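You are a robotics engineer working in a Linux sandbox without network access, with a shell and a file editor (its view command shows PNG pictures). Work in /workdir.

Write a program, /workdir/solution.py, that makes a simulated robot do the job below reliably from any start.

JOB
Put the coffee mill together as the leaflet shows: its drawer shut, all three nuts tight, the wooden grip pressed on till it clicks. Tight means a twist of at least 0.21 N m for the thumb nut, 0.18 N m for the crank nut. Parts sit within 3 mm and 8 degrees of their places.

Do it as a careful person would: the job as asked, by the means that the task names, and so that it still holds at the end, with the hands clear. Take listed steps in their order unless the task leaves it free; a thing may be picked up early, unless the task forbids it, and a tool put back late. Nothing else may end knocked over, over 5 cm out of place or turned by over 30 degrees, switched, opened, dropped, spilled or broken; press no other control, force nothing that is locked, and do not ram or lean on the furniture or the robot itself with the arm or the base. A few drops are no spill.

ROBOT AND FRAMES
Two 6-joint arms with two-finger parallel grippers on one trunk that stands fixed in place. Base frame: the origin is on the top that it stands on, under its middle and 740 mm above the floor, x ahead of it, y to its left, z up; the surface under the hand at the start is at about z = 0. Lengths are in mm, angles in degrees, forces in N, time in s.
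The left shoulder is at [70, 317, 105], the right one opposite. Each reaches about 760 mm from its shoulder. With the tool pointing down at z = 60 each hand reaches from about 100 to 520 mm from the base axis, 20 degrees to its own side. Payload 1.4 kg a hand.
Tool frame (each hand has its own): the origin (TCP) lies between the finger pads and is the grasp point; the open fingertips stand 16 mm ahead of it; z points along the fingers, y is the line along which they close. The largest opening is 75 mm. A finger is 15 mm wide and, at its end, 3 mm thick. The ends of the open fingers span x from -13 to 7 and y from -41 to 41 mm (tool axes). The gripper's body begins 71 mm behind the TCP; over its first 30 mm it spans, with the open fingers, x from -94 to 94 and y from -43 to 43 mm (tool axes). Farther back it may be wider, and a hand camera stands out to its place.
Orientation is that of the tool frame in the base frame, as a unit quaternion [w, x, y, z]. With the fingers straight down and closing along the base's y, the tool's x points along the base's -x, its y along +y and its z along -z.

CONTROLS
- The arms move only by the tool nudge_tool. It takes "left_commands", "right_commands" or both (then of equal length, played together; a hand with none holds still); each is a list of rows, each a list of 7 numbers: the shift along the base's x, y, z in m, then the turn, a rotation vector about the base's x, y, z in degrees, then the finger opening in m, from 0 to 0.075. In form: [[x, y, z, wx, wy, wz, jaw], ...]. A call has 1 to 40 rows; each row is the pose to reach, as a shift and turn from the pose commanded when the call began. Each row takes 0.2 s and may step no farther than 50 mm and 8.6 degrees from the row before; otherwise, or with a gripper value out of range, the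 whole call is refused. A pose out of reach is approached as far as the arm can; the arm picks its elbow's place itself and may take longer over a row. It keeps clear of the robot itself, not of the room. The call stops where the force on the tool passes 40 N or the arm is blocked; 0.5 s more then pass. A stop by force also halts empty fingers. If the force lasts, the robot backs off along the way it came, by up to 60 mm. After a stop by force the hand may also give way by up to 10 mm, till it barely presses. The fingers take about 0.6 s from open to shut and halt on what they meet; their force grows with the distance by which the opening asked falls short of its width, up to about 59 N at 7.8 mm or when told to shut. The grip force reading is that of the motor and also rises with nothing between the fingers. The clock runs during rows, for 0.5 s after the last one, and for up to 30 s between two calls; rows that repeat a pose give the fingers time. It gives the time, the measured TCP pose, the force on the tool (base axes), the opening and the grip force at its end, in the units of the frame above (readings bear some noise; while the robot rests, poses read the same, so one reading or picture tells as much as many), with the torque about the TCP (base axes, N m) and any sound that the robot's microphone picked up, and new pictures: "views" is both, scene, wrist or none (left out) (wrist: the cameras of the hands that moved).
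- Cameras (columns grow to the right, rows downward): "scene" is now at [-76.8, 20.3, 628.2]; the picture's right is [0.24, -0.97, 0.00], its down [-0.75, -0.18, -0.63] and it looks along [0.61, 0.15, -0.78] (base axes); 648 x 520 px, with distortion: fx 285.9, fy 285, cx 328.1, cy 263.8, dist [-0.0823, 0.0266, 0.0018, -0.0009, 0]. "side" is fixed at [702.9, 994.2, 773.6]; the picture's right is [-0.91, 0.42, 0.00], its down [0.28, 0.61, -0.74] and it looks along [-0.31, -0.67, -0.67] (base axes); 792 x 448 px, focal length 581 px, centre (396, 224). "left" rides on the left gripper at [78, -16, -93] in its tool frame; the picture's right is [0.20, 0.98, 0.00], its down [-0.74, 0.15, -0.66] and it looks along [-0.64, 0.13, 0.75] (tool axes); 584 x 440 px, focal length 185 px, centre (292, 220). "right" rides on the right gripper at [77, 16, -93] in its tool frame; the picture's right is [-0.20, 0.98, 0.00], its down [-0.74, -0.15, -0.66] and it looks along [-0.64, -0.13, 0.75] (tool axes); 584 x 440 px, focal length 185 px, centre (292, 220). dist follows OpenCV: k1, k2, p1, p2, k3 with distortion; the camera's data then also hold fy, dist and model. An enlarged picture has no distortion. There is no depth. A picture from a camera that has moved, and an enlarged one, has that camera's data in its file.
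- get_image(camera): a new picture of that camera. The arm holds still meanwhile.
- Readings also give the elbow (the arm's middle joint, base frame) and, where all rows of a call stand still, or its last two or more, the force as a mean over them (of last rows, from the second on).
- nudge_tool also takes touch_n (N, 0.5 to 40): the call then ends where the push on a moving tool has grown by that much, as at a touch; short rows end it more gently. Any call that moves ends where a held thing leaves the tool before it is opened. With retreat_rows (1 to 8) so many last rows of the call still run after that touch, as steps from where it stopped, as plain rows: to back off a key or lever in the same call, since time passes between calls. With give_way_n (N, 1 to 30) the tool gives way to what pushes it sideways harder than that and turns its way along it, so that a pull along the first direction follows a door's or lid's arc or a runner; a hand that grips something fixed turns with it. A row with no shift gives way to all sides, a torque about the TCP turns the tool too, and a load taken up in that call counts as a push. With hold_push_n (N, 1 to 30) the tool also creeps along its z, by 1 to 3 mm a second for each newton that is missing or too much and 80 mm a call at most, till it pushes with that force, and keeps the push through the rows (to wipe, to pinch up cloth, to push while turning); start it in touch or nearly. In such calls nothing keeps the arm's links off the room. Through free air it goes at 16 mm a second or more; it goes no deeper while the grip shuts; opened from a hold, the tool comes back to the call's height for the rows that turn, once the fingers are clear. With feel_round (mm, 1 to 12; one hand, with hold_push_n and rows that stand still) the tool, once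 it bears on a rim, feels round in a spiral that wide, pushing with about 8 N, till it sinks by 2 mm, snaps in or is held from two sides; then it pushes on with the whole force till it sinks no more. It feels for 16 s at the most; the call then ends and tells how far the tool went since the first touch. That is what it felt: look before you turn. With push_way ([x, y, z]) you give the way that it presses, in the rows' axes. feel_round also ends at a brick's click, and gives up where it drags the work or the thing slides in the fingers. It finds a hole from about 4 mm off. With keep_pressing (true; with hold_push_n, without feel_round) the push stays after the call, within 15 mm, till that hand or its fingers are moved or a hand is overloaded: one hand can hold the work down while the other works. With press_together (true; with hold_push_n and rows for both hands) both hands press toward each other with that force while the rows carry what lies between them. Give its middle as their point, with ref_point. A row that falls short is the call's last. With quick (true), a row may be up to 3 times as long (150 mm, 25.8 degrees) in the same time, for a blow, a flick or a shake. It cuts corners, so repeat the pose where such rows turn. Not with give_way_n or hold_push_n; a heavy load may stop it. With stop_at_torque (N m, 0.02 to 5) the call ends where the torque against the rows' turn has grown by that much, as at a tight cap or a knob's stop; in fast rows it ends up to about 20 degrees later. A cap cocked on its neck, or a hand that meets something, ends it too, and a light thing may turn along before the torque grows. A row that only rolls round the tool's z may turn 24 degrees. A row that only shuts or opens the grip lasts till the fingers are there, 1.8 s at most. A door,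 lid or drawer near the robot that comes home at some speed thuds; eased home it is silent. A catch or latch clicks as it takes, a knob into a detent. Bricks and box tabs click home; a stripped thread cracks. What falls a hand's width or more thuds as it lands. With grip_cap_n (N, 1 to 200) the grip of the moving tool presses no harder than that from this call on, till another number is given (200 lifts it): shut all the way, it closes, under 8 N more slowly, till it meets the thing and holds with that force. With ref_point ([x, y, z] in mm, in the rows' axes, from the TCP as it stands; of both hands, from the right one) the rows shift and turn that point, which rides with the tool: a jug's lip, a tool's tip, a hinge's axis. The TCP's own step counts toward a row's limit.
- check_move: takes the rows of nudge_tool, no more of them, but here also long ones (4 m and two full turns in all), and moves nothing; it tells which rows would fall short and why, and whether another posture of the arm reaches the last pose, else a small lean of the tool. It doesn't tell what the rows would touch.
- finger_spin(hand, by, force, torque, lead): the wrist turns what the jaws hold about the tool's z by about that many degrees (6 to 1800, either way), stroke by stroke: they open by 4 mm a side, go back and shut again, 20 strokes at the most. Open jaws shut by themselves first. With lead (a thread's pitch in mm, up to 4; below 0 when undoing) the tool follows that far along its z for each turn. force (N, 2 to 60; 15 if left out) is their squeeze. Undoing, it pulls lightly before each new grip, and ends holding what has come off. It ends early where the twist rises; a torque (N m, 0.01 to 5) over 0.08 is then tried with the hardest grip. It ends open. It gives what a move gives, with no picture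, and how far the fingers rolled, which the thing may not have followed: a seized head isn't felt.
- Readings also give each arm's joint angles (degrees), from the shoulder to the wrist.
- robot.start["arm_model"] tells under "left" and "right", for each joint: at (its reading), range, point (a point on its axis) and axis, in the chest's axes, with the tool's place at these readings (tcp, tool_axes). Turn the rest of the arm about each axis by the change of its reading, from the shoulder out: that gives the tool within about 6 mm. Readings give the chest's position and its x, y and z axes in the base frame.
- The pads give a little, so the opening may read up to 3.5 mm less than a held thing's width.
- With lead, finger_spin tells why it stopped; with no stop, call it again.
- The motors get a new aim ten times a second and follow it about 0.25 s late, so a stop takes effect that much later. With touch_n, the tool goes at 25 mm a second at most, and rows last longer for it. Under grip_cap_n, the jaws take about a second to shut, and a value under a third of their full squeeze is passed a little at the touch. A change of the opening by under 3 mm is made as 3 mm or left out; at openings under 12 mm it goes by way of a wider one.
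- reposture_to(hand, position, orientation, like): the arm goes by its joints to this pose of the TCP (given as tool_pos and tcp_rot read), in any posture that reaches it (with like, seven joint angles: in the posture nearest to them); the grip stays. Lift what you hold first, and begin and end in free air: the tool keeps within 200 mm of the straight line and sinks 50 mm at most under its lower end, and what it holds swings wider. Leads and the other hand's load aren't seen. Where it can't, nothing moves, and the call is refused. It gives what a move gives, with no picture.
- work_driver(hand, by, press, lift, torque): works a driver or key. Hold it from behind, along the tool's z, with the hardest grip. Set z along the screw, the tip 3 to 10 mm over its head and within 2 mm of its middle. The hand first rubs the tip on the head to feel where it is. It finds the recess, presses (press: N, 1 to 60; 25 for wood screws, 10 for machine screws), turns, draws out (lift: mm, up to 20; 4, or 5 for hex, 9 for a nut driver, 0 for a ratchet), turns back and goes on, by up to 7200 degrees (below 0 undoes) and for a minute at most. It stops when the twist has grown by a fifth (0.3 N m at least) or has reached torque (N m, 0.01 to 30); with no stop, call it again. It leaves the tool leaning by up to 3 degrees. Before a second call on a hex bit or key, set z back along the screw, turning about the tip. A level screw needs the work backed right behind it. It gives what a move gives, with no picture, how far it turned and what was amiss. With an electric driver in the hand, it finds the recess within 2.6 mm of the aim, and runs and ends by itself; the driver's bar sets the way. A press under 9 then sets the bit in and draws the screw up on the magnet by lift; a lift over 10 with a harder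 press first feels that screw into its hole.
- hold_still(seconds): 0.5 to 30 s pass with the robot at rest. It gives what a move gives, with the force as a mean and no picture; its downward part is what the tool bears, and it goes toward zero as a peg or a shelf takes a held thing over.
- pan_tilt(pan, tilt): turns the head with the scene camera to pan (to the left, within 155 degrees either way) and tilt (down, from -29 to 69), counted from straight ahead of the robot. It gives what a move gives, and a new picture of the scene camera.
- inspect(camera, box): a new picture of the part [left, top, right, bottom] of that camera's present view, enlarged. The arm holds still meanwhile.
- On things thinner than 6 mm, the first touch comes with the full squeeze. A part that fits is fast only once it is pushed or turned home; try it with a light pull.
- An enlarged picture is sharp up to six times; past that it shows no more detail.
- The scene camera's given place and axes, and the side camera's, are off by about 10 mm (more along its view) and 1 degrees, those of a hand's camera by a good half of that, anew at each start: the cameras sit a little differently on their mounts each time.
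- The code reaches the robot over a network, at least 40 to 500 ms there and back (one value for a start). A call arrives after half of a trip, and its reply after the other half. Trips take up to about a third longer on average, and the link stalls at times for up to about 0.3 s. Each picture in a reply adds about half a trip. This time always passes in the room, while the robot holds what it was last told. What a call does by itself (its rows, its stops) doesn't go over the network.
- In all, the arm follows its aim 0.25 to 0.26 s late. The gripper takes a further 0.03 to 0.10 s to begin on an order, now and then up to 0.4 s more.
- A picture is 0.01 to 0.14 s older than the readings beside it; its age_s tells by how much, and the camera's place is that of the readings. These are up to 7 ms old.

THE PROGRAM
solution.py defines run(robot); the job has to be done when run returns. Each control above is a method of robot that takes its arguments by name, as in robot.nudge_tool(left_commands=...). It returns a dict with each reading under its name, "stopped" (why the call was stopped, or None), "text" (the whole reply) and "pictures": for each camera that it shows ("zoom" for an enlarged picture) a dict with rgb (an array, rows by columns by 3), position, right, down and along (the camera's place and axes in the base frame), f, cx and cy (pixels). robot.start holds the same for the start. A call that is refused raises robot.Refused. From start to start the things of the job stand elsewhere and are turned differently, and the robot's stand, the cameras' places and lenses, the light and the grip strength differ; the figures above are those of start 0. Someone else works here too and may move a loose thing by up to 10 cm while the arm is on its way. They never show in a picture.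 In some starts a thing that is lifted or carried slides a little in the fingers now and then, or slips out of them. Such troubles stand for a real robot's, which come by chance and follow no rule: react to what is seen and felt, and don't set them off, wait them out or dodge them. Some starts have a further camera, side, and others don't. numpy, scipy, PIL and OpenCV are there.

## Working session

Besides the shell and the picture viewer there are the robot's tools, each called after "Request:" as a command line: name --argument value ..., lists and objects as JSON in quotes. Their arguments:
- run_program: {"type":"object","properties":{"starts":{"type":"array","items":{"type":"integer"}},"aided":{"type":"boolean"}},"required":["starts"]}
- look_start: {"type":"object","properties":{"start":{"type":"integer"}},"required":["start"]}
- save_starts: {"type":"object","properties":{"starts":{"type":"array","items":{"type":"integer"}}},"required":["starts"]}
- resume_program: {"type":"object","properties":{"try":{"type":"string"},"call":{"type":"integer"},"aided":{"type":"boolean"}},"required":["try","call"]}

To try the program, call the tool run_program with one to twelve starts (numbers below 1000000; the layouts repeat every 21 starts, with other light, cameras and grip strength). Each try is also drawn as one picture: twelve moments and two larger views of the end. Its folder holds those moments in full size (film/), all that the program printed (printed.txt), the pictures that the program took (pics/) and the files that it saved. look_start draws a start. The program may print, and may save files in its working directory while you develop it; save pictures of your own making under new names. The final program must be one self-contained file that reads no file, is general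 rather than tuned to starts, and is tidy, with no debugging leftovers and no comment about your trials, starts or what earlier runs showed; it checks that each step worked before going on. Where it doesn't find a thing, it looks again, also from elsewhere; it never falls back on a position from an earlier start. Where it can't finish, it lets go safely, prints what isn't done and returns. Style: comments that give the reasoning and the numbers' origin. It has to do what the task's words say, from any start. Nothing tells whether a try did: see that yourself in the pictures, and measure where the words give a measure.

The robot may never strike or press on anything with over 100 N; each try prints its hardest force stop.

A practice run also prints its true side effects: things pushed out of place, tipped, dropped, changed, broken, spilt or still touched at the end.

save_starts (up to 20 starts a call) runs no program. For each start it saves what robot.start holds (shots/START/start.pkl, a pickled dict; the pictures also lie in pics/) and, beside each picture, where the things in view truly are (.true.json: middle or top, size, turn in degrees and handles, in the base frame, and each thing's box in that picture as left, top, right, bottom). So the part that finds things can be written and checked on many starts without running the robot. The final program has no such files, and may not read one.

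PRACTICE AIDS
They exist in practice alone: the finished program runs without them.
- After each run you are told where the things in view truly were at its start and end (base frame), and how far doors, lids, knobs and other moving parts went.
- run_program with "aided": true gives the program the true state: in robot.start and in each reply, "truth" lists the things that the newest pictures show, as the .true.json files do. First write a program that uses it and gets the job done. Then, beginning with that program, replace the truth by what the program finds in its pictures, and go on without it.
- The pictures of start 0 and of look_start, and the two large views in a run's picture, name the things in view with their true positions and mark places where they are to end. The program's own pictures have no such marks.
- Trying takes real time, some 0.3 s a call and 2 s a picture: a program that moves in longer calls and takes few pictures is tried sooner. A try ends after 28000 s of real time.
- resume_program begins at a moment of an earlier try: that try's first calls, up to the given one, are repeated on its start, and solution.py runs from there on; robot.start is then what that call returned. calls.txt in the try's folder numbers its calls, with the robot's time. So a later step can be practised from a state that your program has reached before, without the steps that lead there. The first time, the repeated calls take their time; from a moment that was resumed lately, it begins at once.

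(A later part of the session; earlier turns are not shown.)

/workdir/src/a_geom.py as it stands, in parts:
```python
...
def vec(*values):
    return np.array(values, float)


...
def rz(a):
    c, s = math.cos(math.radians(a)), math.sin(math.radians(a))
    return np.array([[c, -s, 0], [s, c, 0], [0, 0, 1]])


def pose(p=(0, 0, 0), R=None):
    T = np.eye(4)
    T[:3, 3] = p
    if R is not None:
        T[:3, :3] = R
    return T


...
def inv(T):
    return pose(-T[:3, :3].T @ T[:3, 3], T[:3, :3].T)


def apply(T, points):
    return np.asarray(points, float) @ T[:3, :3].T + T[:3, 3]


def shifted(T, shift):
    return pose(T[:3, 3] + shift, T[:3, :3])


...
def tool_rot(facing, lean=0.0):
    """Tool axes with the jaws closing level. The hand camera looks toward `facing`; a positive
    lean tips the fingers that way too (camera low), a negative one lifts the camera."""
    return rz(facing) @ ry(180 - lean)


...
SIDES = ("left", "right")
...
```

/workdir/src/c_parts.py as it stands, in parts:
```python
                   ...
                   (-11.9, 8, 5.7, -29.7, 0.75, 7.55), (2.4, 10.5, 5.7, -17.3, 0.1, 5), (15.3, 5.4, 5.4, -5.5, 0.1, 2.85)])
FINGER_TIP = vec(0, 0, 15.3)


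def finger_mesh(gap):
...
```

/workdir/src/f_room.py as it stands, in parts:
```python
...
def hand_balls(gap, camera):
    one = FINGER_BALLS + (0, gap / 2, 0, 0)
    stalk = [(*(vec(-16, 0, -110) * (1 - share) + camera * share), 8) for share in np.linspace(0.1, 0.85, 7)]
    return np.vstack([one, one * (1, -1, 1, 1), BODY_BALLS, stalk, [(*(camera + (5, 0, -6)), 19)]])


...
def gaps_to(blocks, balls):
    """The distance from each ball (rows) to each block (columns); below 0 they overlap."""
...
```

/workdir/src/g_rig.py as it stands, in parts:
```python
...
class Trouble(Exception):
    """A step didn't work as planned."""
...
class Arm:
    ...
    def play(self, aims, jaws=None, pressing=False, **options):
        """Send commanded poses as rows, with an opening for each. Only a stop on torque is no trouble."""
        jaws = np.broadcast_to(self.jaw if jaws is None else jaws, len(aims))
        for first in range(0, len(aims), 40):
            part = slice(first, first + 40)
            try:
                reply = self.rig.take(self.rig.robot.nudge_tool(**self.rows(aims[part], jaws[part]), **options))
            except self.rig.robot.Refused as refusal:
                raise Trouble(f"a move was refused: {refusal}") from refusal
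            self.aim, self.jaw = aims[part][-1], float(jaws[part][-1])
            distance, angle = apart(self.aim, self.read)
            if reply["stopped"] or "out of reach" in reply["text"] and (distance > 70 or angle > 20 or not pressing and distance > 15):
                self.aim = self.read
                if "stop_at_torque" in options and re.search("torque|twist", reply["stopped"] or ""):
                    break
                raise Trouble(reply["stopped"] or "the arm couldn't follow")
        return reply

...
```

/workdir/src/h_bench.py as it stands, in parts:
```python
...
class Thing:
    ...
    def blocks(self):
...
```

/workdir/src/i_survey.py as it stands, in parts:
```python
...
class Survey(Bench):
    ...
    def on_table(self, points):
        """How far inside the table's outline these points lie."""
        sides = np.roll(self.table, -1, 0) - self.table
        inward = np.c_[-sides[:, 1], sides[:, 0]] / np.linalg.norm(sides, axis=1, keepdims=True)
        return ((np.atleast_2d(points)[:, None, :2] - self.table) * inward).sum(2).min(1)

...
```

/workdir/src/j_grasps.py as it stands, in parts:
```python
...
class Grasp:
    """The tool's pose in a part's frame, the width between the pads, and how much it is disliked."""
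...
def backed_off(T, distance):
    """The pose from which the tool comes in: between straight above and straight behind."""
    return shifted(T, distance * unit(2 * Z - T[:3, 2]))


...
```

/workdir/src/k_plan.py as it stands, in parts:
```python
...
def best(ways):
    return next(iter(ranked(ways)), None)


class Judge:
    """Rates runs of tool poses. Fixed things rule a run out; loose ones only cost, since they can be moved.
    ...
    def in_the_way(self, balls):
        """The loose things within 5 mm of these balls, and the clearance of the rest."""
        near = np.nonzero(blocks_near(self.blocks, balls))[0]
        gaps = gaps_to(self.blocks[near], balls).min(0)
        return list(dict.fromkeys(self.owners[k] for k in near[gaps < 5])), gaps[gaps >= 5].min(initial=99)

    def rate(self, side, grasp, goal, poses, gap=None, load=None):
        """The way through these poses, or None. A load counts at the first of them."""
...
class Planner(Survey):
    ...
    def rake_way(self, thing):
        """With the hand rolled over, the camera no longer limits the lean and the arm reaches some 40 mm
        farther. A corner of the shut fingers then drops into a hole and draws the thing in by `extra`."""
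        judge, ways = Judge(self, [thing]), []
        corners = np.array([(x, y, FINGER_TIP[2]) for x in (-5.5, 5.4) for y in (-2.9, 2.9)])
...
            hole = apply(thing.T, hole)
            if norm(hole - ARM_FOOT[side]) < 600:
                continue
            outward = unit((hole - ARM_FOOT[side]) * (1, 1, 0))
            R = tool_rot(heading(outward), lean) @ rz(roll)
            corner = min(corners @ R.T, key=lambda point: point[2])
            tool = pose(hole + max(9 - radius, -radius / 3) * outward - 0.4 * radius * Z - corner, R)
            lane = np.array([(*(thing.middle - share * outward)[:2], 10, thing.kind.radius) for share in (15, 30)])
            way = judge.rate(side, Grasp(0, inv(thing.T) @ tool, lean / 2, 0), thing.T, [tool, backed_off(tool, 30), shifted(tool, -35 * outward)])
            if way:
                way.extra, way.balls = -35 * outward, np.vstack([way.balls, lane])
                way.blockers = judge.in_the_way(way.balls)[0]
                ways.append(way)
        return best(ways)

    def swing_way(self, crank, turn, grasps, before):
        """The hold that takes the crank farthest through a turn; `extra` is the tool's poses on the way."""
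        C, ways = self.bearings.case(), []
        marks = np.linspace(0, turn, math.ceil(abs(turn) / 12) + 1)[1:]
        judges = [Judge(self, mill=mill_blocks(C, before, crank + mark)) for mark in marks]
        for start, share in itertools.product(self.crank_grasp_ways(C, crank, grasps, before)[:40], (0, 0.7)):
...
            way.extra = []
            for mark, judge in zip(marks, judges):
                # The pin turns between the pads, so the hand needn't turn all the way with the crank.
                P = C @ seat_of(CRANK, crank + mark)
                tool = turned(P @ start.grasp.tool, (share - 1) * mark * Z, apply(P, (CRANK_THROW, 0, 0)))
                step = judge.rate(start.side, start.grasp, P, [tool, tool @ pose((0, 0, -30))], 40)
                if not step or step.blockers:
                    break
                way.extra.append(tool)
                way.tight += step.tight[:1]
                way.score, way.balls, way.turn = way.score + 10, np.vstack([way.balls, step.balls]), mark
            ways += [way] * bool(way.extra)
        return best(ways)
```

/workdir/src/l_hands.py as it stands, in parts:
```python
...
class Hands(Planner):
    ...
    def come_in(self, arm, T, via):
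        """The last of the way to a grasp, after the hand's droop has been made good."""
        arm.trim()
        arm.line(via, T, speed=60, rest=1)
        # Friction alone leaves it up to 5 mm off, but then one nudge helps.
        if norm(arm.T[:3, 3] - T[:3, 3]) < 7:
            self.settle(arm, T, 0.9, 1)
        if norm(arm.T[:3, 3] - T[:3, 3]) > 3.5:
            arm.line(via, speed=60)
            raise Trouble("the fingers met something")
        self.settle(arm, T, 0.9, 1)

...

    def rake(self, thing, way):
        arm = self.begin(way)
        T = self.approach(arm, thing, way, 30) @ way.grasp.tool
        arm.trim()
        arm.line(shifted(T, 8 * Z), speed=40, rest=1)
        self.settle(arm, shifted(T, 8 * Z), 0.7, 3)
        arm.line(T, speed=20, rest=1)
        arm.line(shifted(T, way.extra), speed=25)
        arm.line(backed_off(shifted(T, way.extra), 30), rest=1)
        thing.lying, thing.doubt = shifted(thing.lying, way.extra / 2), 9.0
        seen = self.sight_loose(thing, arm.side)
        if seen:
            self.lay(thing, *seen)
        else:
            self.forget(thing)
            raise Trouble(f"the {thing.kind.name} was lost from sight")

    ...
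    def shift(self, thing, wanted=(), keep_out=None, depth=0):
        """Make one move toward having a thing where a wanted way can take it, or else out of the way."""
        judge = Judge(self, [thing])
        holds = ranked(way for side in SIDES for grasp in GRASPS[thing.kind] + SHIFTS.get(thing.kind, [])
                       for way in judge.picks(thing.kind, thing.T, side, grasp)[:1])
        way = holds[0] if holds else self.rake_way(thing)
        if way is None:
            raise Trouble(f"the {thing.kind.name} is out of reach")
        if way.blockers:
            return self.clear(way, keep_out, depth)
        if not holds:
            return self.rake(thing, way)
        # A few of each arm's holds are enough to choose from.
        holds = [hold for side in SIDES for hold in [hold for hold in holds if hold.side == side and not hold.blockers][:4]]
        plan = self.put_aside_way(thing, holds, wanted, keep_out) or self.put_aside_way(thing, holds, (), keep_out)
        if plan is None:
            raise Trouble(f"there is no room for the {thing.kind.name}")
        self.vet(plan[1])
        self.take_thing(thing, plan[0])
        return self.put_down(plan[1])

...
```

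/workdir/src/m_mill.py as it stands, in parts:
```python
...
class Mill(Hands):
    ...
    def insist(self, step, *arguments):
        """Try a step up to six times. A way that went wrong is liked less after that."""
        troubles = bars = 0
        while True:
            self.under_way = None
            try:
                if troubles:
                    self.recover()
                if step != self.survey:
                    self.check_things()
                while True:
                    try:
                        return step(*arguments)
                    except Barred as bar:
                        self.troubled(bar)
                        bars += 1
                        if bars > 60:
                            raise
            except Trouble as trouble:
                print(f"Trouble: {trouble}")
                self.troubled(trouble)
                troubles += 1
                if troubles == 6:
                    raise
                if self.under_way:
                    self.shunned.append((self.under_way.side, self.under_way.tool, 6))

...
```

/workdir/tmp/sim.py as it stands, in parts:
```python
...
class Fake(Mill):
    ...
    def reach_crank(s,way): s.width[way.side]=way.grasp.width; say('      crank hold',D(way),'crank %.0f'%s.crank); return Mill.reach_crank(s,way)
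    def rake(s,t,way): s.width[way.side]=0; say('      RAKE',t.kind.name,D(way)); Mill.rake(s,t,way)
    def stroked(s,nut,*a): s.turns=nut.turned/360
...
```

```bash
cd /workdir && cat > tmp/e1.py <<'E'
from tmp.ed import *
sub('k_plan','''        corners = np.array([(x, y, FINGER_TIP[2]) for x in (-5.5, 5.4) for y in (-2.9, 2.9)])
''','')
sub('k_plan','min(corners @ R.T,','min(TIP_CORNERS @ R.T,')
sub('c_parts','FINGER_TIP = vec(0, 0, 15.3)\n','FINGER_TIP = vec(0, 0, 15.3)\nTIP_CORNERS = np.array([(x, y, FINGER_TIP[2]) for x in (-5.5, 5.4) for y in (-2.9, 2.9)])       # of the shut fingers\n')
sub('k_plan','''    def swing_way(self''','''    def push_way(self, thing):
        """A thing that lies too near the robot or the leaflet to be gripped is pushed out by `extra`.
        The shut fingertips meet it at its foot, so that it doesn't tip; the hand may stand any way."""
        judge, own, ways = Judge(self, [thing]), thing.blocks(), []
        fixed, hand = np.vstack([judge.rooms["left"].solids, judge.rooms["left"].column]), hand_balls(0, vec(78, 0, -93))
        for direction in map(along, range(0, 360, 20)):
            lane = np.array([(*(thing.middle + share * direction)[:2], 14, 0) for share in range(-100, 46)])
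            rooms, start = gaps_to(fixed, lane[100:]).min(1), lane[:100][gaps_to(own, lane[:100] * (1, 1, 0.3, 1)).min(1) > 9][-1]
            if rooms[-1] < rooms[0] + 6 or rooms.min() < rooms[0] - 2 or self.on_table(lane[-1]) < 40:
                continue
            for facing, lean, roll in itertools.product(range(0, 360, 30), (10, 30, 50, 65), (0, 90, 180, 270)):
                R = tool_rot(facing, lean) @ rz(roll)
                tool = pose(vec(*start[:2], 3) - R @ FINGER_TIP * (1, 1, 0) - (TIP_CORNERS @ R[2]).min() * Z, R)
                balls = np.vstack([np.c_[apply(T, hand[:, :3]), hand[:, 3]] for T in (tool, shifted(tool, 8 * Z), backed_off(tool, 20))])
                gaps, touching = (gaps_to(own, placed).min(1) for placed in (balls, balls[:len(hand)] + (*7 * direction, 0)))
                if gaps.min() < 2 or (balls[:len(hand)][touching < 0, 2] > 12).any():
                    continue
                for side in SIDES:
                    way = judge.rate(side, Grasp(0, inv(thing.T) @ tool, 0, 0), thing.T,
                                     [tool, backed_off(tool, 30), shifted(tool, 45 * direction), backed_off(shifted(tool, 45 * direction), 30)])
                    if way:
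                        way.extra, way.balls = 45 * direction, np.vstack([way.balls, lane[115::15] + (0, 0, 0, thing.kind.radius)])
                        way.blockers = judge.in_the_way(way.balls)[0]
                        way.score += (rooms[-1] - rooms[0]) / 3
                        ways.append(way)
        return best(ways)

    def swing_way(self''')
sub('l_hands','holds[0] if holds else self.rake_way(thing)','holds[0] if holds else self.rake_way(thing) or self.push_way(thing)')
sub('l_hands','''    def rake(self, thing, way):
''','''    def rake(self, thing, way):
        """Draw or push a thing along the table, and see how far it has come."""
''')
sub('l_hands','way.extra / 2), 9.0','way.extra / 2), 10.0')
sub('m_mill','''self.under_way.tool, 6))''','''self.under_way.tool, math.inf if self.under_way.tight and "meet" in str(trouble) else 6))''')
sub('g_rig','''"the arm couldn't follow")''','''"the arm would meet the robot" * ("would meet" in reply["text"]) or "the arm couldn't follow")''')
sub('g_rig','''                raise Trouble(reply["stopped"] or "the arm would meet the robot" * ("would meet" in reply["text"]) or "the arm couldn't follow")''','''                raise Trouble(reply["stopped"] or ("the arm would meet the robot" if "would meet" in reply["text"] else "the arm couldn't follow"))''')
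sub('l_hands','raise Trouble("the fingers met something")','raise Trouble("the fingers meet something")')
E
./py tmp/e1.py; sed -i "s/say('      RAKE',t.kind.name,D(way))/say('      RAKE',t.kind.name,D(way),t.middle[:2],way.extra)/" tmp/sim.py; ./simall 1 5 10 13 15 14; grep -h -B1 -A1 RAKE tmp/sim{1,5,10,13,15}.txt | cut -c1-150
```

```text
1 OK sim 1198 cpu 45 {'PUT DOWN': 4, 'RAKE': 3, 'SLIDE': 2, 'would meet': 10, 'TROUBLE': 10}
5 FAILED tighten the second thumb nut the thumb nut is out of reach sim 567 cpu 16 {'PUT DOWN': 3, 'SLIDE': 1, 'TROUBLE': 6}
10 FAILED put the thrust washer on the thrust washer is out of reach sim 160 cpu 74 {'RAKE': 29, 'would meet': 34, 'TROUBLE': 40}
13 FAILED press the wooden grip on the wooden grip is out of reach sim 1024 cpu 37 {'PUT DOWN': 2, 'RAKE': 2, 'would meet': 13, 'TROUBLE': 19}
14 FAILED put the hopper on the hopper is out of reach sim 365 cpu 15 {'PUT DOWN': 3, 'SLIDE': 1, 'TROUBLE': 6}
15 FAILED tighten the second thumb nut the thumb nut is out of reach sim 559 cpu 23 {'PUT DOWN': 1, 'RAKE': 5, 'SLIDE': 1, 'would meet': 11, 'TROUBLE': 17}
   TROUBLE the arm would meet the robot ['fit', 'put_on', 'fetch', 'shift', 'take_thing', 'take_thing', 'begin']
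      RAKE cone burr (right lean 50 sc 19 ) [138. 272.] [34.47 28.93  0.  ]
   TROUBLE the arm would meet the robot ['fit', 'put_on', 'fetch', 'shift', 'rake', 'rake', 'begin']
      RAKE cone burr (left lean 30 sc 14 ) [138. 272.] [22.5  38.97  0.  ]
      take cone burr (left lean 20 sc 7 ) [149.25 291.49]
--
   TROUBLE the arm would meet the robot ['fit', 'put_on', 'fetch', 'shift', 'take_thing', 'take_thing', 'begin']
      RAKE cone burr (left lean 50 sc 18 ) [149.25 291.49] [34.47 28.93  0.  ]
      take cone burr (left lean 0 sc 13 ) [166.49 305.95]
--
   TROUBLE the arm would meet the robot ['fit', 'put_on', 'fetch', 'shift', 'take_thing', 'take_thing', 'begin']
      RAKE thrust washer (left lean 10 sc 19 ) [ 34. 183.] [-42.29 -15.39   0.  ]
   TROUBLE the arm would meet the robot ['fit', 'put_on', 'fetch', 'shift', 'rake', 'rake', 'begin']
      RAKE thrust washer (right lean 30 sc 19 ) [ 34. 183.] [-42.29 -15.39   0.  ]
   TROUBLE the arm would meet the robot ['fit', 'put_on', 'fetch', 'shift', 'rake', 'rake', 'begin']
      RAKE thrust washer (right lean 50 sc 19 ) [ 34. 183.] [-42.29 -15.39   0.  ]
   TROUBLE the arm would meet the robot ['fit', 'put_on', 'fetch', 'shift', 'rake', 'rake', 'begin']
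      RAKE thrust washer (left lean 10 sc 18 ) [ 34. 183.] [-42.29 -15.39   0.  ]
   TROUBLE the arm would meet the robot ['fit', 'put_on', 'fetch', 'shift', 'rake', 'rake', 'begin']
      RAKE thrust washer (left lean 10 sc 18 ) [ 34. 183.] [-42.29 -15.39   0.  ]
   TROUBLE the arm would meet the robot ['fit', 'put_on', 'fetch', 'shift', 'rake', 'rake', 'begin']
      RAKE thrust washer (left lean 10 sc 18 ) [ 34. 183.] [-42.29 -15.39   0.  ]
   TROUBLE the arm would meet the robot ['fit', 'put_on', 'fetch', 'shift', 'rake', 'rake', 'begin']
      RAKE thrust washer (left lean 10 sc 18 ) [ 34. 183.] [-42.29 -15.39   0.  ]
   TROUBLE the arm would meet the robot ['fit', 'put_on', 'fetch', 'shift', 'rake', 'rake', 'begin']
      RAKE thrust washer (left lean 30 sc 18 ) [ 34. 183.] [-42.29 -15.39   0.  ]
   TROUBLE the arm would meet the robot ['fit', 'put_on', 'fetch', 'shift', 'rake', 'rake', 'begin']
      RAKE thrust washer (left lean 10 sc 18 ) [ 34. 183.] [ 34.47 -28.93   0.  ]
   TROUBLE the arm would meet the robot ['fit', 'put_on', 'fetch', 'shift', 'rake', 'rake', 'begin']
      RAKE thrust washer (left lean 30 sc 18 ) [ 34. 183.] [-42.29 -15.39   0.  ]
   TROUBLE the arm would meet the robot ['fit', 'put_on', 'fetch', 'shift', 'rake', 'rake', 'begin']
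      RAKE thrust washer (left lean 10 sc 18 ) [ 34. 183.] [-34.47 -28.93   0.  ]
   TROUBLE the arm would meet the robot ['fit', 'put_on', 'fetch', 'shift', 'rake', 'rake', 'begin']
      RAKE thrust washer (left lean 30 sc 17 ) [ 34. 183.] [-42.29 -15.39   0.  ]
   TROUBLE the arm would meet the robot ['fit', 'put_on', 'fetch', 'shift', 'rake', 'rake', 'begin']
      RAKE thrust washer (left lean 10 sc 16 ) [ 34. 183.] [ 34.47 -28.93   0.  ]
   TROUBLE the arm would meet the robot ['fit', 'put_on', 'fetch', 'shift', 'rake', 'rake', 'begin']
      RAKE thrust washer (left lean 10 sc 15 ) [ 34. 183.] [ 42.29 -15.39   0.  ]
   TROUBLE the arm would meet the robot ['fit', 'put_on', 'fetch', 'shift', 'rake', 'rake', 'begin']
      RAKE thrust washer (left lean 10 sc 14 ) [ 34. 183.] [ 42.29 -15.39   0.  ]
   TROUBLE the arm would meet the robot ['fit', 'put_on', 'fetch', 'shift', 'rake', 'rake', 'begin']
      RAKE thrust washer (right lean 50 sc 14 ) [ 34. 183.] [-45.   0.   0.]
   TROUBLE the arm would meet the robot ['fit', 'put_on', 'fetch', 'shift', 'rake', 'rake', 'begin']
      RAKE thrust washer (left lean 30 sc 13 ) [ 34. 183.] [ 34.47 -28.93   0.  ]
   TROUBLE the arm would meet the robot ['fit', 'put_on', 'fetch', 'shift', 'rake', 'rake', 'begin']
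      RAKE thrust washer (left lean 10 sc 13 ) [ 34. 183.] [-42.29 -15.39   0.  ]
   TROUBLE the arm would meet the robot ['fit', 'put_on', 'fetch', 'shift', 'rake', 'rake', 'begin']
      RAKE thrust washer (left lean 30 sc 12 ) [ 34. 183.] [-42.29 -15.39   0.  ]
   TROUBLE the arm would meet the robot ['fit', 'put_on', 'fetch', 'shift', 'rake', 'rake', 'begin']
      RAKE thrust washer (left lean 50 sc 12 ) [ 34. 183.] [-42.29 -15.39   0.  ]
   TROUBLE the arm would meet the robot ['fit', 'put_on', 'fetch', 'shift', 'rake', 'rake', 'begin']
      RAKE thrust washer (left lean 50 sc 12 ) [ 34. 183.] [ 34.47 -28.93   0.  ]
   TROUBLE the arm would meet the robot ['fit', 'put_on', 'fetch', 'shift', 'rake', 'rake', 'begin']
      RAKE thrust washer (left lean 30 sc 11 ) [ 34. 183.] [ 34.47 -28.93   0.  ]
   TROUBLE the arm would meet the robot ['fit', 'put_on', 'fetch', 'shift', 'rake', 'rake', 'begin']
      RAKE thrust washer (left lean 10 sc 11 ) [ 34. 183.] [ 42.29 -15.39   0.  ]
   TROUBLE the arm would meet the robot ['fit', 'put_on', 'fetch', 'shift', 'rake', 'rake', 'begin']
      RAKE thrust washer (left lean 30 sc 11 ) [ 34. 183.] [-42.29 -15.39   0.  ]
   TROUBLE the arm would meet the robot ['fit', 'put_on', 'fetch', 'shift', 'rake', 'rake', 'begin']
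      RAKE thrust washer (left lean 30 sc 10 ) [ 34. 183.] [-42.29 -15.39   0.  ]
   TROUBLE the arm would meet the robot ['fit', 'put_on', 'fetch', 'shift', 'rake', 'rake', 'begin']
      RAKE thrust washer (left lean 10 sc 10 ) [ 34. 183.] [ 42.29 -15.39   0.  ]
   TROUBLE the arm would meet the robot ['fit', 'put_on', 'fetch', 'shift', 'rake', 'rake', 'begin']
      RAKE thrust washer (left lean 30 sc 10 ) [ 34. 183.] [ 34.47 -28.93   0.  ]
   TROUBLE the arm would meet the robot ['fit', 'put_on', 'fetch', 'shift', 'rake', 'rake', 'begin']
      RAKE thrust washer (left lean 30 sc 5 ) [ 34. 183.] [ 42.29 -15.39   0.  ]
   TROUBLE the arm would meet the robot ['fit', 'put_on', 'fetch', 'shift', 'rake', 'rake', 'begin']
      RAKE thrust washer (right lean 10 sc -0 ) [ 34. 183.] [-45.   0.   0.]
   TROUBLE the arm would meet the robot ['fit', 'put_on', 'fetch', 'shift', 'rake', 'rake', 'begin']
--
   TROUBLE the arm would meet the robot ['fit_grip', 'put_on', 'fetch', 'shift', 'take_thing', 'take_thing', 'begin']
      RAKE wooden grip (right lean 61 sc 15 ) [145. 230.] [22.5  38.97  0.  ]
   TROUBLE the arm would meet the robot ['fit_grip', 'put_on', 'fetch', 'shift', 'rake', 'rake', 'begin']
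      RAKE wooden grip (left lean 84 sc 14 ) [145. 230.] [34.47 28.93  0.  ]
      take wooden grip (left lean 86 sc -5 ) [162.24 244.46]
--
   put the outer burr on 100s cpu 6
      RAKE outer burr (right lean 49 sc -7 ) [ 737. -454.] [-34.13   7.76   0.  ]
      take outer burr (right lean 51 sc 11 ) [ 719.94 -450.12]
--
   TROUBLE the arm would meet the robot ['fasten_thumb_nut', 'fasten', 'put_on', 'fetch', 'shift', 'take_thing', 'take_thing', 'begin']
      RAKE thumb nut (right lean 30 sc 14 ) [ 137. -268.] [ 22.5  -38.97   0.  ]
      RAKE thumb nut (left lean 43 sc -12 ) [ 148.25 -287.49] [-5.2  34.61  0.  ]
   TROUBLE the arm would meet the robot ['fasten_thumb_nut', 'fasten', 'put_on', 'fetch', 'shift', 'rake', 'rake', 'begin']
      RAKE thumb nut (left lean 49 sc -20 ) [ 148.25 -287.49] [-5.2  34.61  0.  ]
   TROUBLE the arm would meet the robot ['fasten_thumb_nut', 'fasten', 'put_on', 'fetch', 'shift', 'rake', 'rake', 'begin']
      RAKE thumb nut (left lean 58 sc -21 ) [ 148.25 -287.49] [-5.2  34.61  0.  ]
   TROUBLE the arm would meet the robot ['fasten_thumb_nut', 'fasten', 'put_on', 'fetch', 'shift', 'rake', 'rake', 'begin']
```

```bash
cd /workdir && wc -l src/*.py && ls runs | tail -5 && cat mk && cat simall
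```

```text
   182 src/a_geom.py
    94 src/b_mesh.py
   139 src/c_parts.py
   299 src/d_vision.py
   171 src/d_wcolour.py
   133 src/e_bearings.py
   192 src/f_room.py
   169 src/g_rig.py
   245 src/h_bench.py
   315 src/i_survey.py
   133 src/j_grasps.py
   329 src/k_plan.py
   261 src/l_hands.py
   472 src/m_mill.py
    59 src/x_basic.py
   124 src/x_dev.py
  3317 total
032_start29
032_start30
032_start31
032_start38
033_start30
#!/bin/bash
cd /workdir; cat src/[a-w]_*.py src/x_dev.py "$@" > solution.py; python3 -m py_compile solution.py
#!/bin/bash
cd /workdir; A=(); B=(); i=0; for k in "$@"; do if ((i%2)); then B+=($k); else A+=($k); fi; i=$((i+1)); done
./py tmp/sim.py "${A[@]}" "" > tmp/o1.txt 2>/dev/null & ./py tmp/sim.py "${B[@]}" "" > tmp/o2.txt 2>/dev/null; wait; cat tmp/o1.txt tmp/o2.txt | sort -n | cut -c1-200
```

```bash
cd /workdir && cat src/k_plan.py
```

```text
# --------------------------------------------------------------------------------------
# Planning: which arm, which grasp, from which side; and what has to make way first.
# --------------------------------------------------------------------------------------

class Way:
    """One way to do something. `goal` is the pose of the thing to which the grasp applies;
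    `balls` is the room that the arm needs, and `blockers` are the loose things in it. The tool's
    pose at the work is `tool`; the `tight` poses lie so near the robot that they may be barred."""

    def __init__(self, side, grasp, goal, score, balls, blockers, tool=None, tight=()):
        self.side, self.grasp, self.goal, self.tool, self.tight = side, grasp, goal, tool, list(tight)
        self.score, self.balls, self.blockers = score, balls, blockers
        self.extra = self.helper = self.turn = None


def ranked(ways):
    return sorted(filter(None, ways), key=lambda way: -way.score)


def best(ways):
    return next(iter(ranked(ways)), None)


class Judge:
    """Rates runs of tool poses. Fixed things rule a run out; loose ones only cost, since they can be moved.
    `mill` stands for the case and its parts, when the question is about another place or stage."""

    def __init__(self, bench, skip=(), mill=None):
        things = [thing for thing in bench.things if thing not in skip and not thing.holder]
        fixed = [thing.blocks() for thing in things if not thing.loose and (mill is None or thing.seat is None and thing.kind is not CASE)]
        self.rooms = {side: Room(side, bench.bearings.mount(side)[:3, 3], fixed + (mill or []), None, bench.surroundings()) for side in SIDES}
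        loose = [(thing, block) for thing in things if thing.loose for block in thing.blocks()]
        self.shunned = bench.shunned
        self.owners, self.blocks = [thing for thing, _ in loose], np.reshape([block for _, block in loose], (-1, 9))

    def in_the_way(self, balls):
        """The loose things within 5 mm of these balls, and the clearance of the rest."""
        near = np.nonzero(blocks_near(self.blocks, balls))[0]
        gaps = gaps_to(self.blocks[near], balls).min(0)
        return list(dict.fromkeys(self.owners[k] for k in near[gaps < 5])), gaps[gaps >= 5].min(initial=99)

    def rate(self, side, grasp, goal, poses, gap=None, load=None):
        """The way through these poses, or None. A load counts at the first of them."""
        joints = []
        for T in poses:
            q = solve_arm(side, T)
            if q is None or (q < JOINT_LOW + 1).any() or (q > JOINT_HIGH - 1).any():
                return None
            joints.append(q)
        cost = grasp.cost + sum(cost for name, P, cost in self.shunned if name == side and any(
            norm(P[:3, 3] - T[:3, 3]) < 25 and apart(P, T)[1] < 12 for T in poses))
        if cost == math.inf:
            return None
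        room, swept, clear = self.rooms[side], [], 12.0
        for q in joints:
            swept.append(room.balls(q, grasp.opening if gap is None else gap, None if swept else load))
            gaps = room.gaps(q, swept[-1])
            # The fingers have to come close; only the rest of the arm earns by its clearance.
            clear = min(clear, gaps[:FINGERS.start].min(), gaps[FINGERS.stop:].min())
            if clear < 2 or gaps[FINGERS].min() < -0.5:
                return None
        crowding = [room.crowding(balls) for balls in swept]
        swept, joints = np.vstack(swept), np.array(joints)
        blockers, rest = self.in_the_way(swept)
        spare = min((joints - JOINT_LOW).min(), (JOINT_HIGH - joints).min(), 20)
        score = min(clear, rest) + 0.4 * spare - 0.03 * np.abs(joints[0, 4:]).sum() - cost - 0.15 * max(crowding) - 20 * len(blockers)
        return Way(side, grasp, goal, score, swept, blockers, poses[0], itertools.compress(poses, crowding))

    def picks(self, kind, T, side, grasp):
        """The ways to take a thing at T with this arm and grasp, best first."""
        if norm(T[:2, 3] - ARM_FOOT[side][:2]) > 860:
            return []
        ways = []
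        for turn in likes(kind, T):
            tool = T @ turn @ grasp.tool
            poses = [tool, backed_off(tool, 40)] + [shifted(tool, 40 * Z)] * (kind is SPINDLE)
            ways.append(self.rate(side, grasp, T @ turn, poses))
        return ranked(ways)


def longest_arc(ways):
    """The longest unbroken run among ways that go once round, 10 degrees apart; 120 degrees are enough."""
    runs = [list(itertools.takewhile(bool, (ways + ways)[k:k + 13])) for k in range(len(ways))]
    return max(runs, key=lambda run: (len(run), sum(way.score for way in run)))


class Planner(Survey):
    def fitting_ways(self, kind, C, seats=None, crank=0.0):
        """For each arm and grasp, the best way to put a part on."""
        fitting, judge = FITTINGS[kind], Judge(self, mill=mill_blocks(C, kind, crank))
        seats = seats or [seat_of(kind, crank) @ turn for turn in likes(kind)]
        heights = [fitting.hover - fitting.seat, fitting.gates[-1] - fitting.seat, fitting.release - fitting.seat]
        return ranked(best(judge.rate(side, grasp, seat, [shifted(C @ seat @ grasp.tool, h * Z) for h in heights], grasp.width + 10) for seat in seats)
                      for side in SIDES for grasp in GRASPS[kind])

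    def facings(self, kind, C, side, grasp, judge, stud=0.0):
        """The ways to hold a nut, from all sides in the order in which it is turned."""
        fitting = FITTINGS[kind]
        seats = [seat_of(kind, stud=stud) @ flat(0, 0, -turn) for turn in range(0, 360, 10)]
        return [judge.rate(side, grasp, seat, [shifted(C @ seat @ grasp.tool, h * Z) for h in (0, fitting.release - fitting.seat + 4)], grasp.width + 10)
                for seat in seats]

    def stroke_way(self, kind, C, judge, arc):
        """The way to put a nut on in the middle of an arc and to turn it through that; `extra` is its span."""
        if len(arc) < 5:
            return None
        span, grasp, fitting = 10 * (len(arc) - 1), arc[0].grasp, FITTINGS[kind]
        goal = arc[0].goal @ flat(0, 0, -span / 2)
        way = judge.rate(arc[0].side, grasp, goal, [shifted(C @ goal @ grasp.tool, (fitting.hover - fitting.seat) * Z)], grasp.width + 10)
        if way:
            way.extra, way.score = span, np.mean([each.score for each in arc]) + span / 6
            way.tool, way.tight = arc[len(arc) // 2].tool, way.tight + arc[0].tight + arc[-1].tight
            way.balls = np.vstack([way.balls] + [each.balls for each in arc[::2]])
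            way.blockers = judge.in_the_way(way.balls)[0]
        return way

    def thumb_nut_ways(self, C, stud):
        judge = Judge(self, mill=mill_blocks(C, THUMB_NUT))
        return ranked(self.stroke_way(THUMB_NUT, C, judge, longest_arc(self.facings(THUMB_NUT, C, side, grasp, judge, stud)))
                      for side in SIDES for grasp in GRASPS[THUMB_NUT])

    def crank_grasp_ways(self, C, crank, grasps, before):
        """Ways to come at the crank's pin or grip along the fingers."""
        judge, P = Judge(self, mill=mill_blocks(C, before, crank)), C @ seat_of(CRANK, crank)
        return ranked(judge.rate(side, grasp, P, [P @ grasp.tool, P @ grasp.tool @ pose((0, 0, -40))], max(grasp.opening, 34))
                      for side in SIDES for grasp in grasps)

    def crank_nut_ways(self, C, crank):
        """The spindle would turn along, so the other hand has to hold the crank's pin: that is each way's `helper`."""
        judge, helpers, ways = Judge(self, mill=mill_blocks(C, CRANK_NUT, crank)), self.crank_grasp_ways(C, crank, PIN_GRASPS, CRANK_NUT), []
        for side, grasp in itertools.product(SIDES, GRASPS[CRANK_NUT][4:]):
            around, found = self.facings(CRANK_NUT, C, side, grasp, judge), []
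            for helper in [helper for helper in helpers if helper.side != side][:12:2] if any(around) else ():
                arc = longest_arc([way if way and least_gap(way.balls[::3], helper.balls[::2]) > 22 else None for way in around])
                way = self.stroke_way(CRANK_NUT, C, judge, arc)
                if way:
                    way.helper, way.score = helper, way.score + helper.score / 2
                    found.append(way)
            ways.append(best(found))
        return ranked(ways)

    def grip_ways(self, C, crank):
        """The ways to put the grip on its pin; none unless it can be squeezed home there as well."""
        return self.crank_grasp_ways(C, crank, SQUEEZES, None) and self.fitting_ways(GRIP, C, crank=crank)

    def drawer_ways(self, C):
        """The drawer is set on the plinth and pushed in till `extra` mm are left and the fingers near the case."""
        judge, ways = Judge(self, [self.the(DRAWER)], mill_blocks(C, DRAWER)), []
        for side, grasp in itertools.product(SIDES, GRASPS[DRAWER]):
            load = balls_of(DRAWER)
            load[:, :3] = apply(inv(grasp.tool), load[:, :3])
            for left in (34, 48, 60, 72):
                start, end = (C @ DRAWER_SEAT @ pose((0, -out, 0)) @ grasp.tool for out in (104, left))
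                way = judge.rate(side, grasp, DRAWER_SEAT, [shifted(start, 4 * Z), shifted(start, 30 * Z), end, backed_off(end, 35)], grasp.width + 10, load)
                if way:
                    way.extra, way.score = left, way.score - left / 12
                    ways.append(way)
                    break
        return ranked(ways)

    def shutting_ways(self, C, left):
        judge = Judge(self, [self.the(DRAWER)], mill_blocks(C, DRAWER))
        ends = [C @ DRAWER_SEAT @ pose((0, -out, 0)) for out in (left + 6, 0)]
        return ranked(judge.rate(side, grasp, DRAWER_SEAT, [T for end in ends for T in (end @ grasp.tool, backed_off(end @ grasp.tool, 35))])
                      for side in SIDES for grasp in DRAWER_SHUTS)

    def suits_drawer(self, C):
        return bool(self.shutting_ways(C, 72) and self.drawer_ways(C))

    def suits_mill(self, C, span=50):
        """Whether every later step could be done with the case at C, and the nuts turned by `span` degrees a stroke."""
        spindle = self.the(SPINDLE)
        judge = Judge(self, [spindle])
        cranks = sorted(range(0, 360, 45), key=lambda crank: apply(C @ seat_of(GRIP, crank), (0, 0, 0))[0])
        return (all(any(way.extra >= span for way in self.thumb_nut_ways(C, stud)) for stud in (-STUD_OUT, STUD_OUT))
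                and any(judge.picks(SPINDLE, spindle.T, way.side, way.grasp) for way in self.fitting_ways(SPINDLE, C))
                and all(self.fitting_ways(kind, C) for kind in (BURR, WASHER, HOPPER, LOCK_RING))
                and any(way.extra >= span for crank in cranks for way in self.crank_nut_ways(C, crank))
                and any(self.grip_ways(C, crank) for crank in cranks))

    def case_move(self, suits):
        """The least troublesome slide of the case to a place that suits, or None."""
        C, judge = self.bearings.case(), Judge(self, mill=[])
        # Its outline with the drawer's knob, as balls that stand 12 mm out for the slide's wandering.
        rim = np.array([(x, y, 22) for x in np.linspace(-68, 68, 8) for y in np.linspace(-75, 54, 8) if abs(x) > 60 or not -70 < y < 50])
        fixed = np.vstack([judge.rooms["left"].solids, judge.rooms["left"].column, *self.surroundings()])
        options = []
        for dx, dy, turn in itertools.product(range(-210, 211, 35), range(-210, 211, 35), range(-100, 101, 25)):
            goal = flat(C[0, 3] + dx, C[1, 3] + dy, yaw_of(C) + turn)
            near, far = sorted(norm(goal[:2, 3] - foot[:2]) for foot in ARM_FOOT.values())
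            if 230 < near < 440 and far < 740 and (dx or dy or turn):
                steps = [between(C, goal, share) for share in np.linspace(0, 1, 2 + int(math.hypot(dx, dy) / 30 + abs(turn) / 15))]
                balls = np.c_[np.vstack([apply(T, rim) for T in steps[1:]]), np.full(len(rim) * (len(steps) - 1), 22.0)]
                if gaps_to(fixed, balls).min() > 0 and self.on_table(balls[:, :3]).min() > 30:
                    # A stud behind the hopper is hard to get at, so they should stand side by side as the arm sees them.
                    askew = abs(unit(min((goal[:3, 3] - foot for foot in ARM_FOOT.values()), key=norm)) @ goal[:3, 0])
                    cost = math.hypot(dx, dy) / 12 + abs(turn) / 8 + abs(near - 340) / 8 + 12 * askew + 8 * len(judge.in_the_way(balls)[0])
                    options.append((cost, steps, balls))
        refused = []
        for _, steps, balls in sorted(options, key=lambda option: option[0]):
            goal = steps[-1]
            if any(distance < 40 and angle < 20 for distance, angle in (apart(goal, T) for T in refused)):
                continue
            way = best(judge.rate(side, grasp, goal, [T @ grasp.tool for T in steps] + [shifted(T @ grasp.tool, 35 * Z) for T in (C, goal)])
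                       for side in SIDES for grasp in CASE_GRASPS)
            if way and suits(goal):
                way.balls = np.vstack([way.balls, balls])
                way.blockers = judge.in_the_way(way.balls)[0]
                return way
            refused += [goal] * bool(way)
            if len(refused) > 30:
                break
        return None

    def spots(self, thing, keep_out, sides):
        """Free places on the table, the handiest for these arms first."""
        radius = thing.kind.radius if tilt_of(thing.kind.stances[0]) < 20 else thing.kind.height / 2 + 4
        cells = np.array([(x, y, 10, radius) for x in range(-60, 700, 25) for y in range(-800, 801, 25)], float)
        cells = cells[self.on_table(cells) > radius + 35]
        blocks = [other.blocks() for other in self.things if other is not thing and not other.holder]
        blocks += [placed_blocks(POLE, np.eye(4)), *self.surroundings()] + [placed_blocks(FOOT, flat(*foot[:2])) for foot in ARM_FOOT.values()]
        free = gaps_to(np.vstack(blocks), cells).min(1)
        if keep_out is not None:
            low = keep_out[keep_out[:, 2] - keep_out[:, 3] < thing.kind.height + 15]
            gaps = np.linalg.norm(cells[:, None, :2] - low[:, :2], axis=2) - low[:, 3]
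            free = np.minimum(free, gaps.min(1, initial=999) - radius + 8)
        reaches = np.array([np.linalg.norm(cells[:, :2] - ARM_FOOT[side][:2], axis=1) for side in sides])
        cost = (np.maximum(np.abs(reaches - 370) - 70, 0).sum(0) + 0.15 * np.linalg.norm(cells[:, :2] - thing.middle[:2], axis=1) - 2 * np.minimum(free, 60)
                + 2 * np.maximum(170 - np.linalg.norm(cells[:, :2] - self.the(CASE).middle[:2], axis=1), 0))
        taken = []
        for k in np.argsort(cost):
            if free[k] > 20 and reaches.max(0)[k] < 660 and all(norm(cells[k, :2] - before) > 45 for before in taken):
                taken.append(cells[k, :2])
                yield cells[k, :2]

    def put_aside_way(self, thing, holds, wanted=(), keep_out=None):
        """How to put a thing down so that one of the wanted ways can take it from there. `holds` are the
        ways in which it can be picked up now. Gives the hold and the put, or None."""
        kind, judge, found = thing.kind, Judge(self, [thing]), []
        stance = kind.stances[0]
        stance = pose(-apply(stance, kind.middle) * (1, 1, 0)) @ stance
        for sides in dict.fromkeys(frozenset([hold.side] + [way.side for way in wanted[:1]]) for hold in holds):
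            feasible = 0
            for spot in itertools.islice(self.spots(thing, keep_out, sides), 30):
                onward, count = {}, len(found)
                for hold, yaw in itertools.product([hold for hold in holds if hold.side in sides], ROUND):
                    T = flat(*spot, yaw) @ stance
                    put = judge.rate(hold.side, hold.grasp, T, [T @ hold.grasp.tool, backed_off(T @ hold.grasp.tool, 40)])
                    if put and not put.blockers:
                        key = yaw % (kind.period or 1) if tilt_of(stance) < 20 else yaw
                        if key not in onward:
                            onward[key] = max((pick.score + way.score for way in wanted for pick in judge.picks(kind, T, way.side, way.grasp)[:1]
                                               if not pick.blockers), default=None if wanted else 0)
                        if onward[key] is not None:
                            found.append((hold.score + put.score + onward[key] - feasible, hold, put))
                feasible += len(found) > count
                if feasible == 4:
                    break
        return max(found, key=lambda option: option[0])[1:] if found else None

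    def rake_way(self, thing):
        """With the hand rolled over, the camera no longer limits the lean and the arm reaches some 40 mm
        farther. A corner of the shut fingers then drops into a hole and draws the thing in by `extra`."""
        judge, ways = Judge(self, [thing]), []
        for side, (hole, radius), roll, lean in itertools.product(SIDES, HOOKS.get(thing.kind, ()), (-65, 65, -80, 80), range(40, 72, 3)):
            hole = apply(thing.T, hole)
            if norm(hole - ARM_FOOT[side]) < 600:
                continue
            outward = unit((hole - ARM_FOOT[side]) * (1, 1, 0))
            R = tool_rot(heading(outward), lean) @ rz(roll)
            corner = min(TIP_CORNERS @ R.T, key=lambda point: point[2])
            tool = pose(hole + max(9 - radius, -radius / 3) * outward - 0.4 * radius * Z - corner, R)
            lane = np.array([(*(thing.middle - share * outward)[:2], 10, thing.kind.radius) for share in (15, 30)])
            way = judge.rate(side, Grasp(0, inv(thing.T) @ tool, lean / 2, 0), thing.T, [tool, backed_off(tool, 30), shifted(tool, -35 * outward)])
            if way:
                way.extra, way.balls = -35 * outward, np.vstack([way.balls, lane])
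                way.blockers = judge.in_the_way(way.balls)[0]
                ways.append(way)
        return best(ways)

    def push_way(self, thing):
        """A thing that lies too near the robot or the leaflet to be gripped is pushed out by `extra`.
        The shut fingertips meet it at its foot, so that it doesn't tip; the hand may stand any way."""
        judge, own, ways = Judge(self, [thing]), thing.blocks(), []
        fixed, hand = np.vstack([judge.rooms["left"].solids, judge.rooms["left"].column]), hand_balls(0, vec(78, 0, -93))
        for direction in map(along, range(0, 360, 20)):
            lane = np.array([(*(thing.middle + share * direction)[:2], 14, 0) for share in range(-100, 46)])
            rooms, start = gaps_to(fixed, lane[100:]).min(1), lane[:100][gaps_to(own, lane[:100] * (1, 1, 0.3, 1)).min(1) > 9][-1]
            if rooms[-1] < rooms[0] + 6 or rooms.min() < rooms[0] - 2 or self.on_table(lane[-1]) < 40:
                continue
            for facing, lean, roll in itertools.product(range(0, 360, 30), (10, 30, 50, 65), (0, 90, 180, 270)):
                R = tool_rot(facing, lean) @ rz(roll)
                tool = pose(vec(*start[:2], 3) - R @ FINGER_TIP * (1, 1, 0) - (TIP_CORNERS @ R[2]).min() * Z, R)
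                balls = np.vstack([np.c_[apply(T, hand[:, :3]), hand[:, 3]] for T in (tool, shifted(tool, 8 * Z), backed_off(tool, 20))])
                gaps, touching = (gaps_to(own, placed).min(1) for placed in (balls, balls[:len(hand)] + (*7 * direction, 0)))
                if gaps.min() < 2 or (balls[:len(hand)][touching < 0, 2] > 12).any():
                    continue
                for side in SIDES:
                    way = judge.rate(side, Grasp(0, inv(thing.T) @ tool, 0, 0), thing.T,
                                     [tool, backed_off(tool, 30), shifted(tool, 45 * direction), backed_off(shifted(tool, 45 * direction), 30)])
                    if way:
                        way.extra, way.balls = 45 * direction, np.vstack([way.balls, lane[115::15] + (0, 0, 0, thing.kind.radius)])
                        way.blockers = judge.in_the_way(way.balls)[0]
                        way.score += (rooms[-1] - rooms[0]) / 3
                        ways.append(way)
        return best(ways)

    def swing_way(self, crank, turn, grasps, before):
        """The hold that takes the crank farthest through a turn; `extra` is the tool's poses on the way."""
        C, ways = self.bearings.case(), []
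        marks = np.linspace(0, turn, math.ceil(abs(turn) / 12) + 1)[1:]
        judges = [Judge(self, mill=mill_blocks(C, before, crank + mark)) for mark in marks]
        for start, share in itertools.product(self.crank_grasp_ways(C, crank, grasps, before)[:40], (0, 0.7)):
            way = Way(start.side, start.grasp, start.goal, start.score, start.balls, [], start.tool, start.tight)
            way.extra = []
            for mark, judge in zip(marks, judges):
                # The pin turns between the pads, so the hand needn't turn all the way with the crank.
                P = C @ seat_of(CRANK, crank + mark)
                tool = turned(P @ start.grasp.tool, (share - 1) * mark * Z, apply(P, (CRANK_THROW, 0, 0)))
                step = judge.rate(start.side, start.grasp, P, [tool, tool @ pose((0, 0, -30))], 40)
                if not step or step.blockers:
                    break
                way.extra.append(tool)
                way.tight += step.tight[:1]
                way.score, way.balls, way.turn = way.score + 10, np.vstack([way.balls, step.balls]), mark
            ways += [way] * bool(way.extra)
        return best(ways)
```

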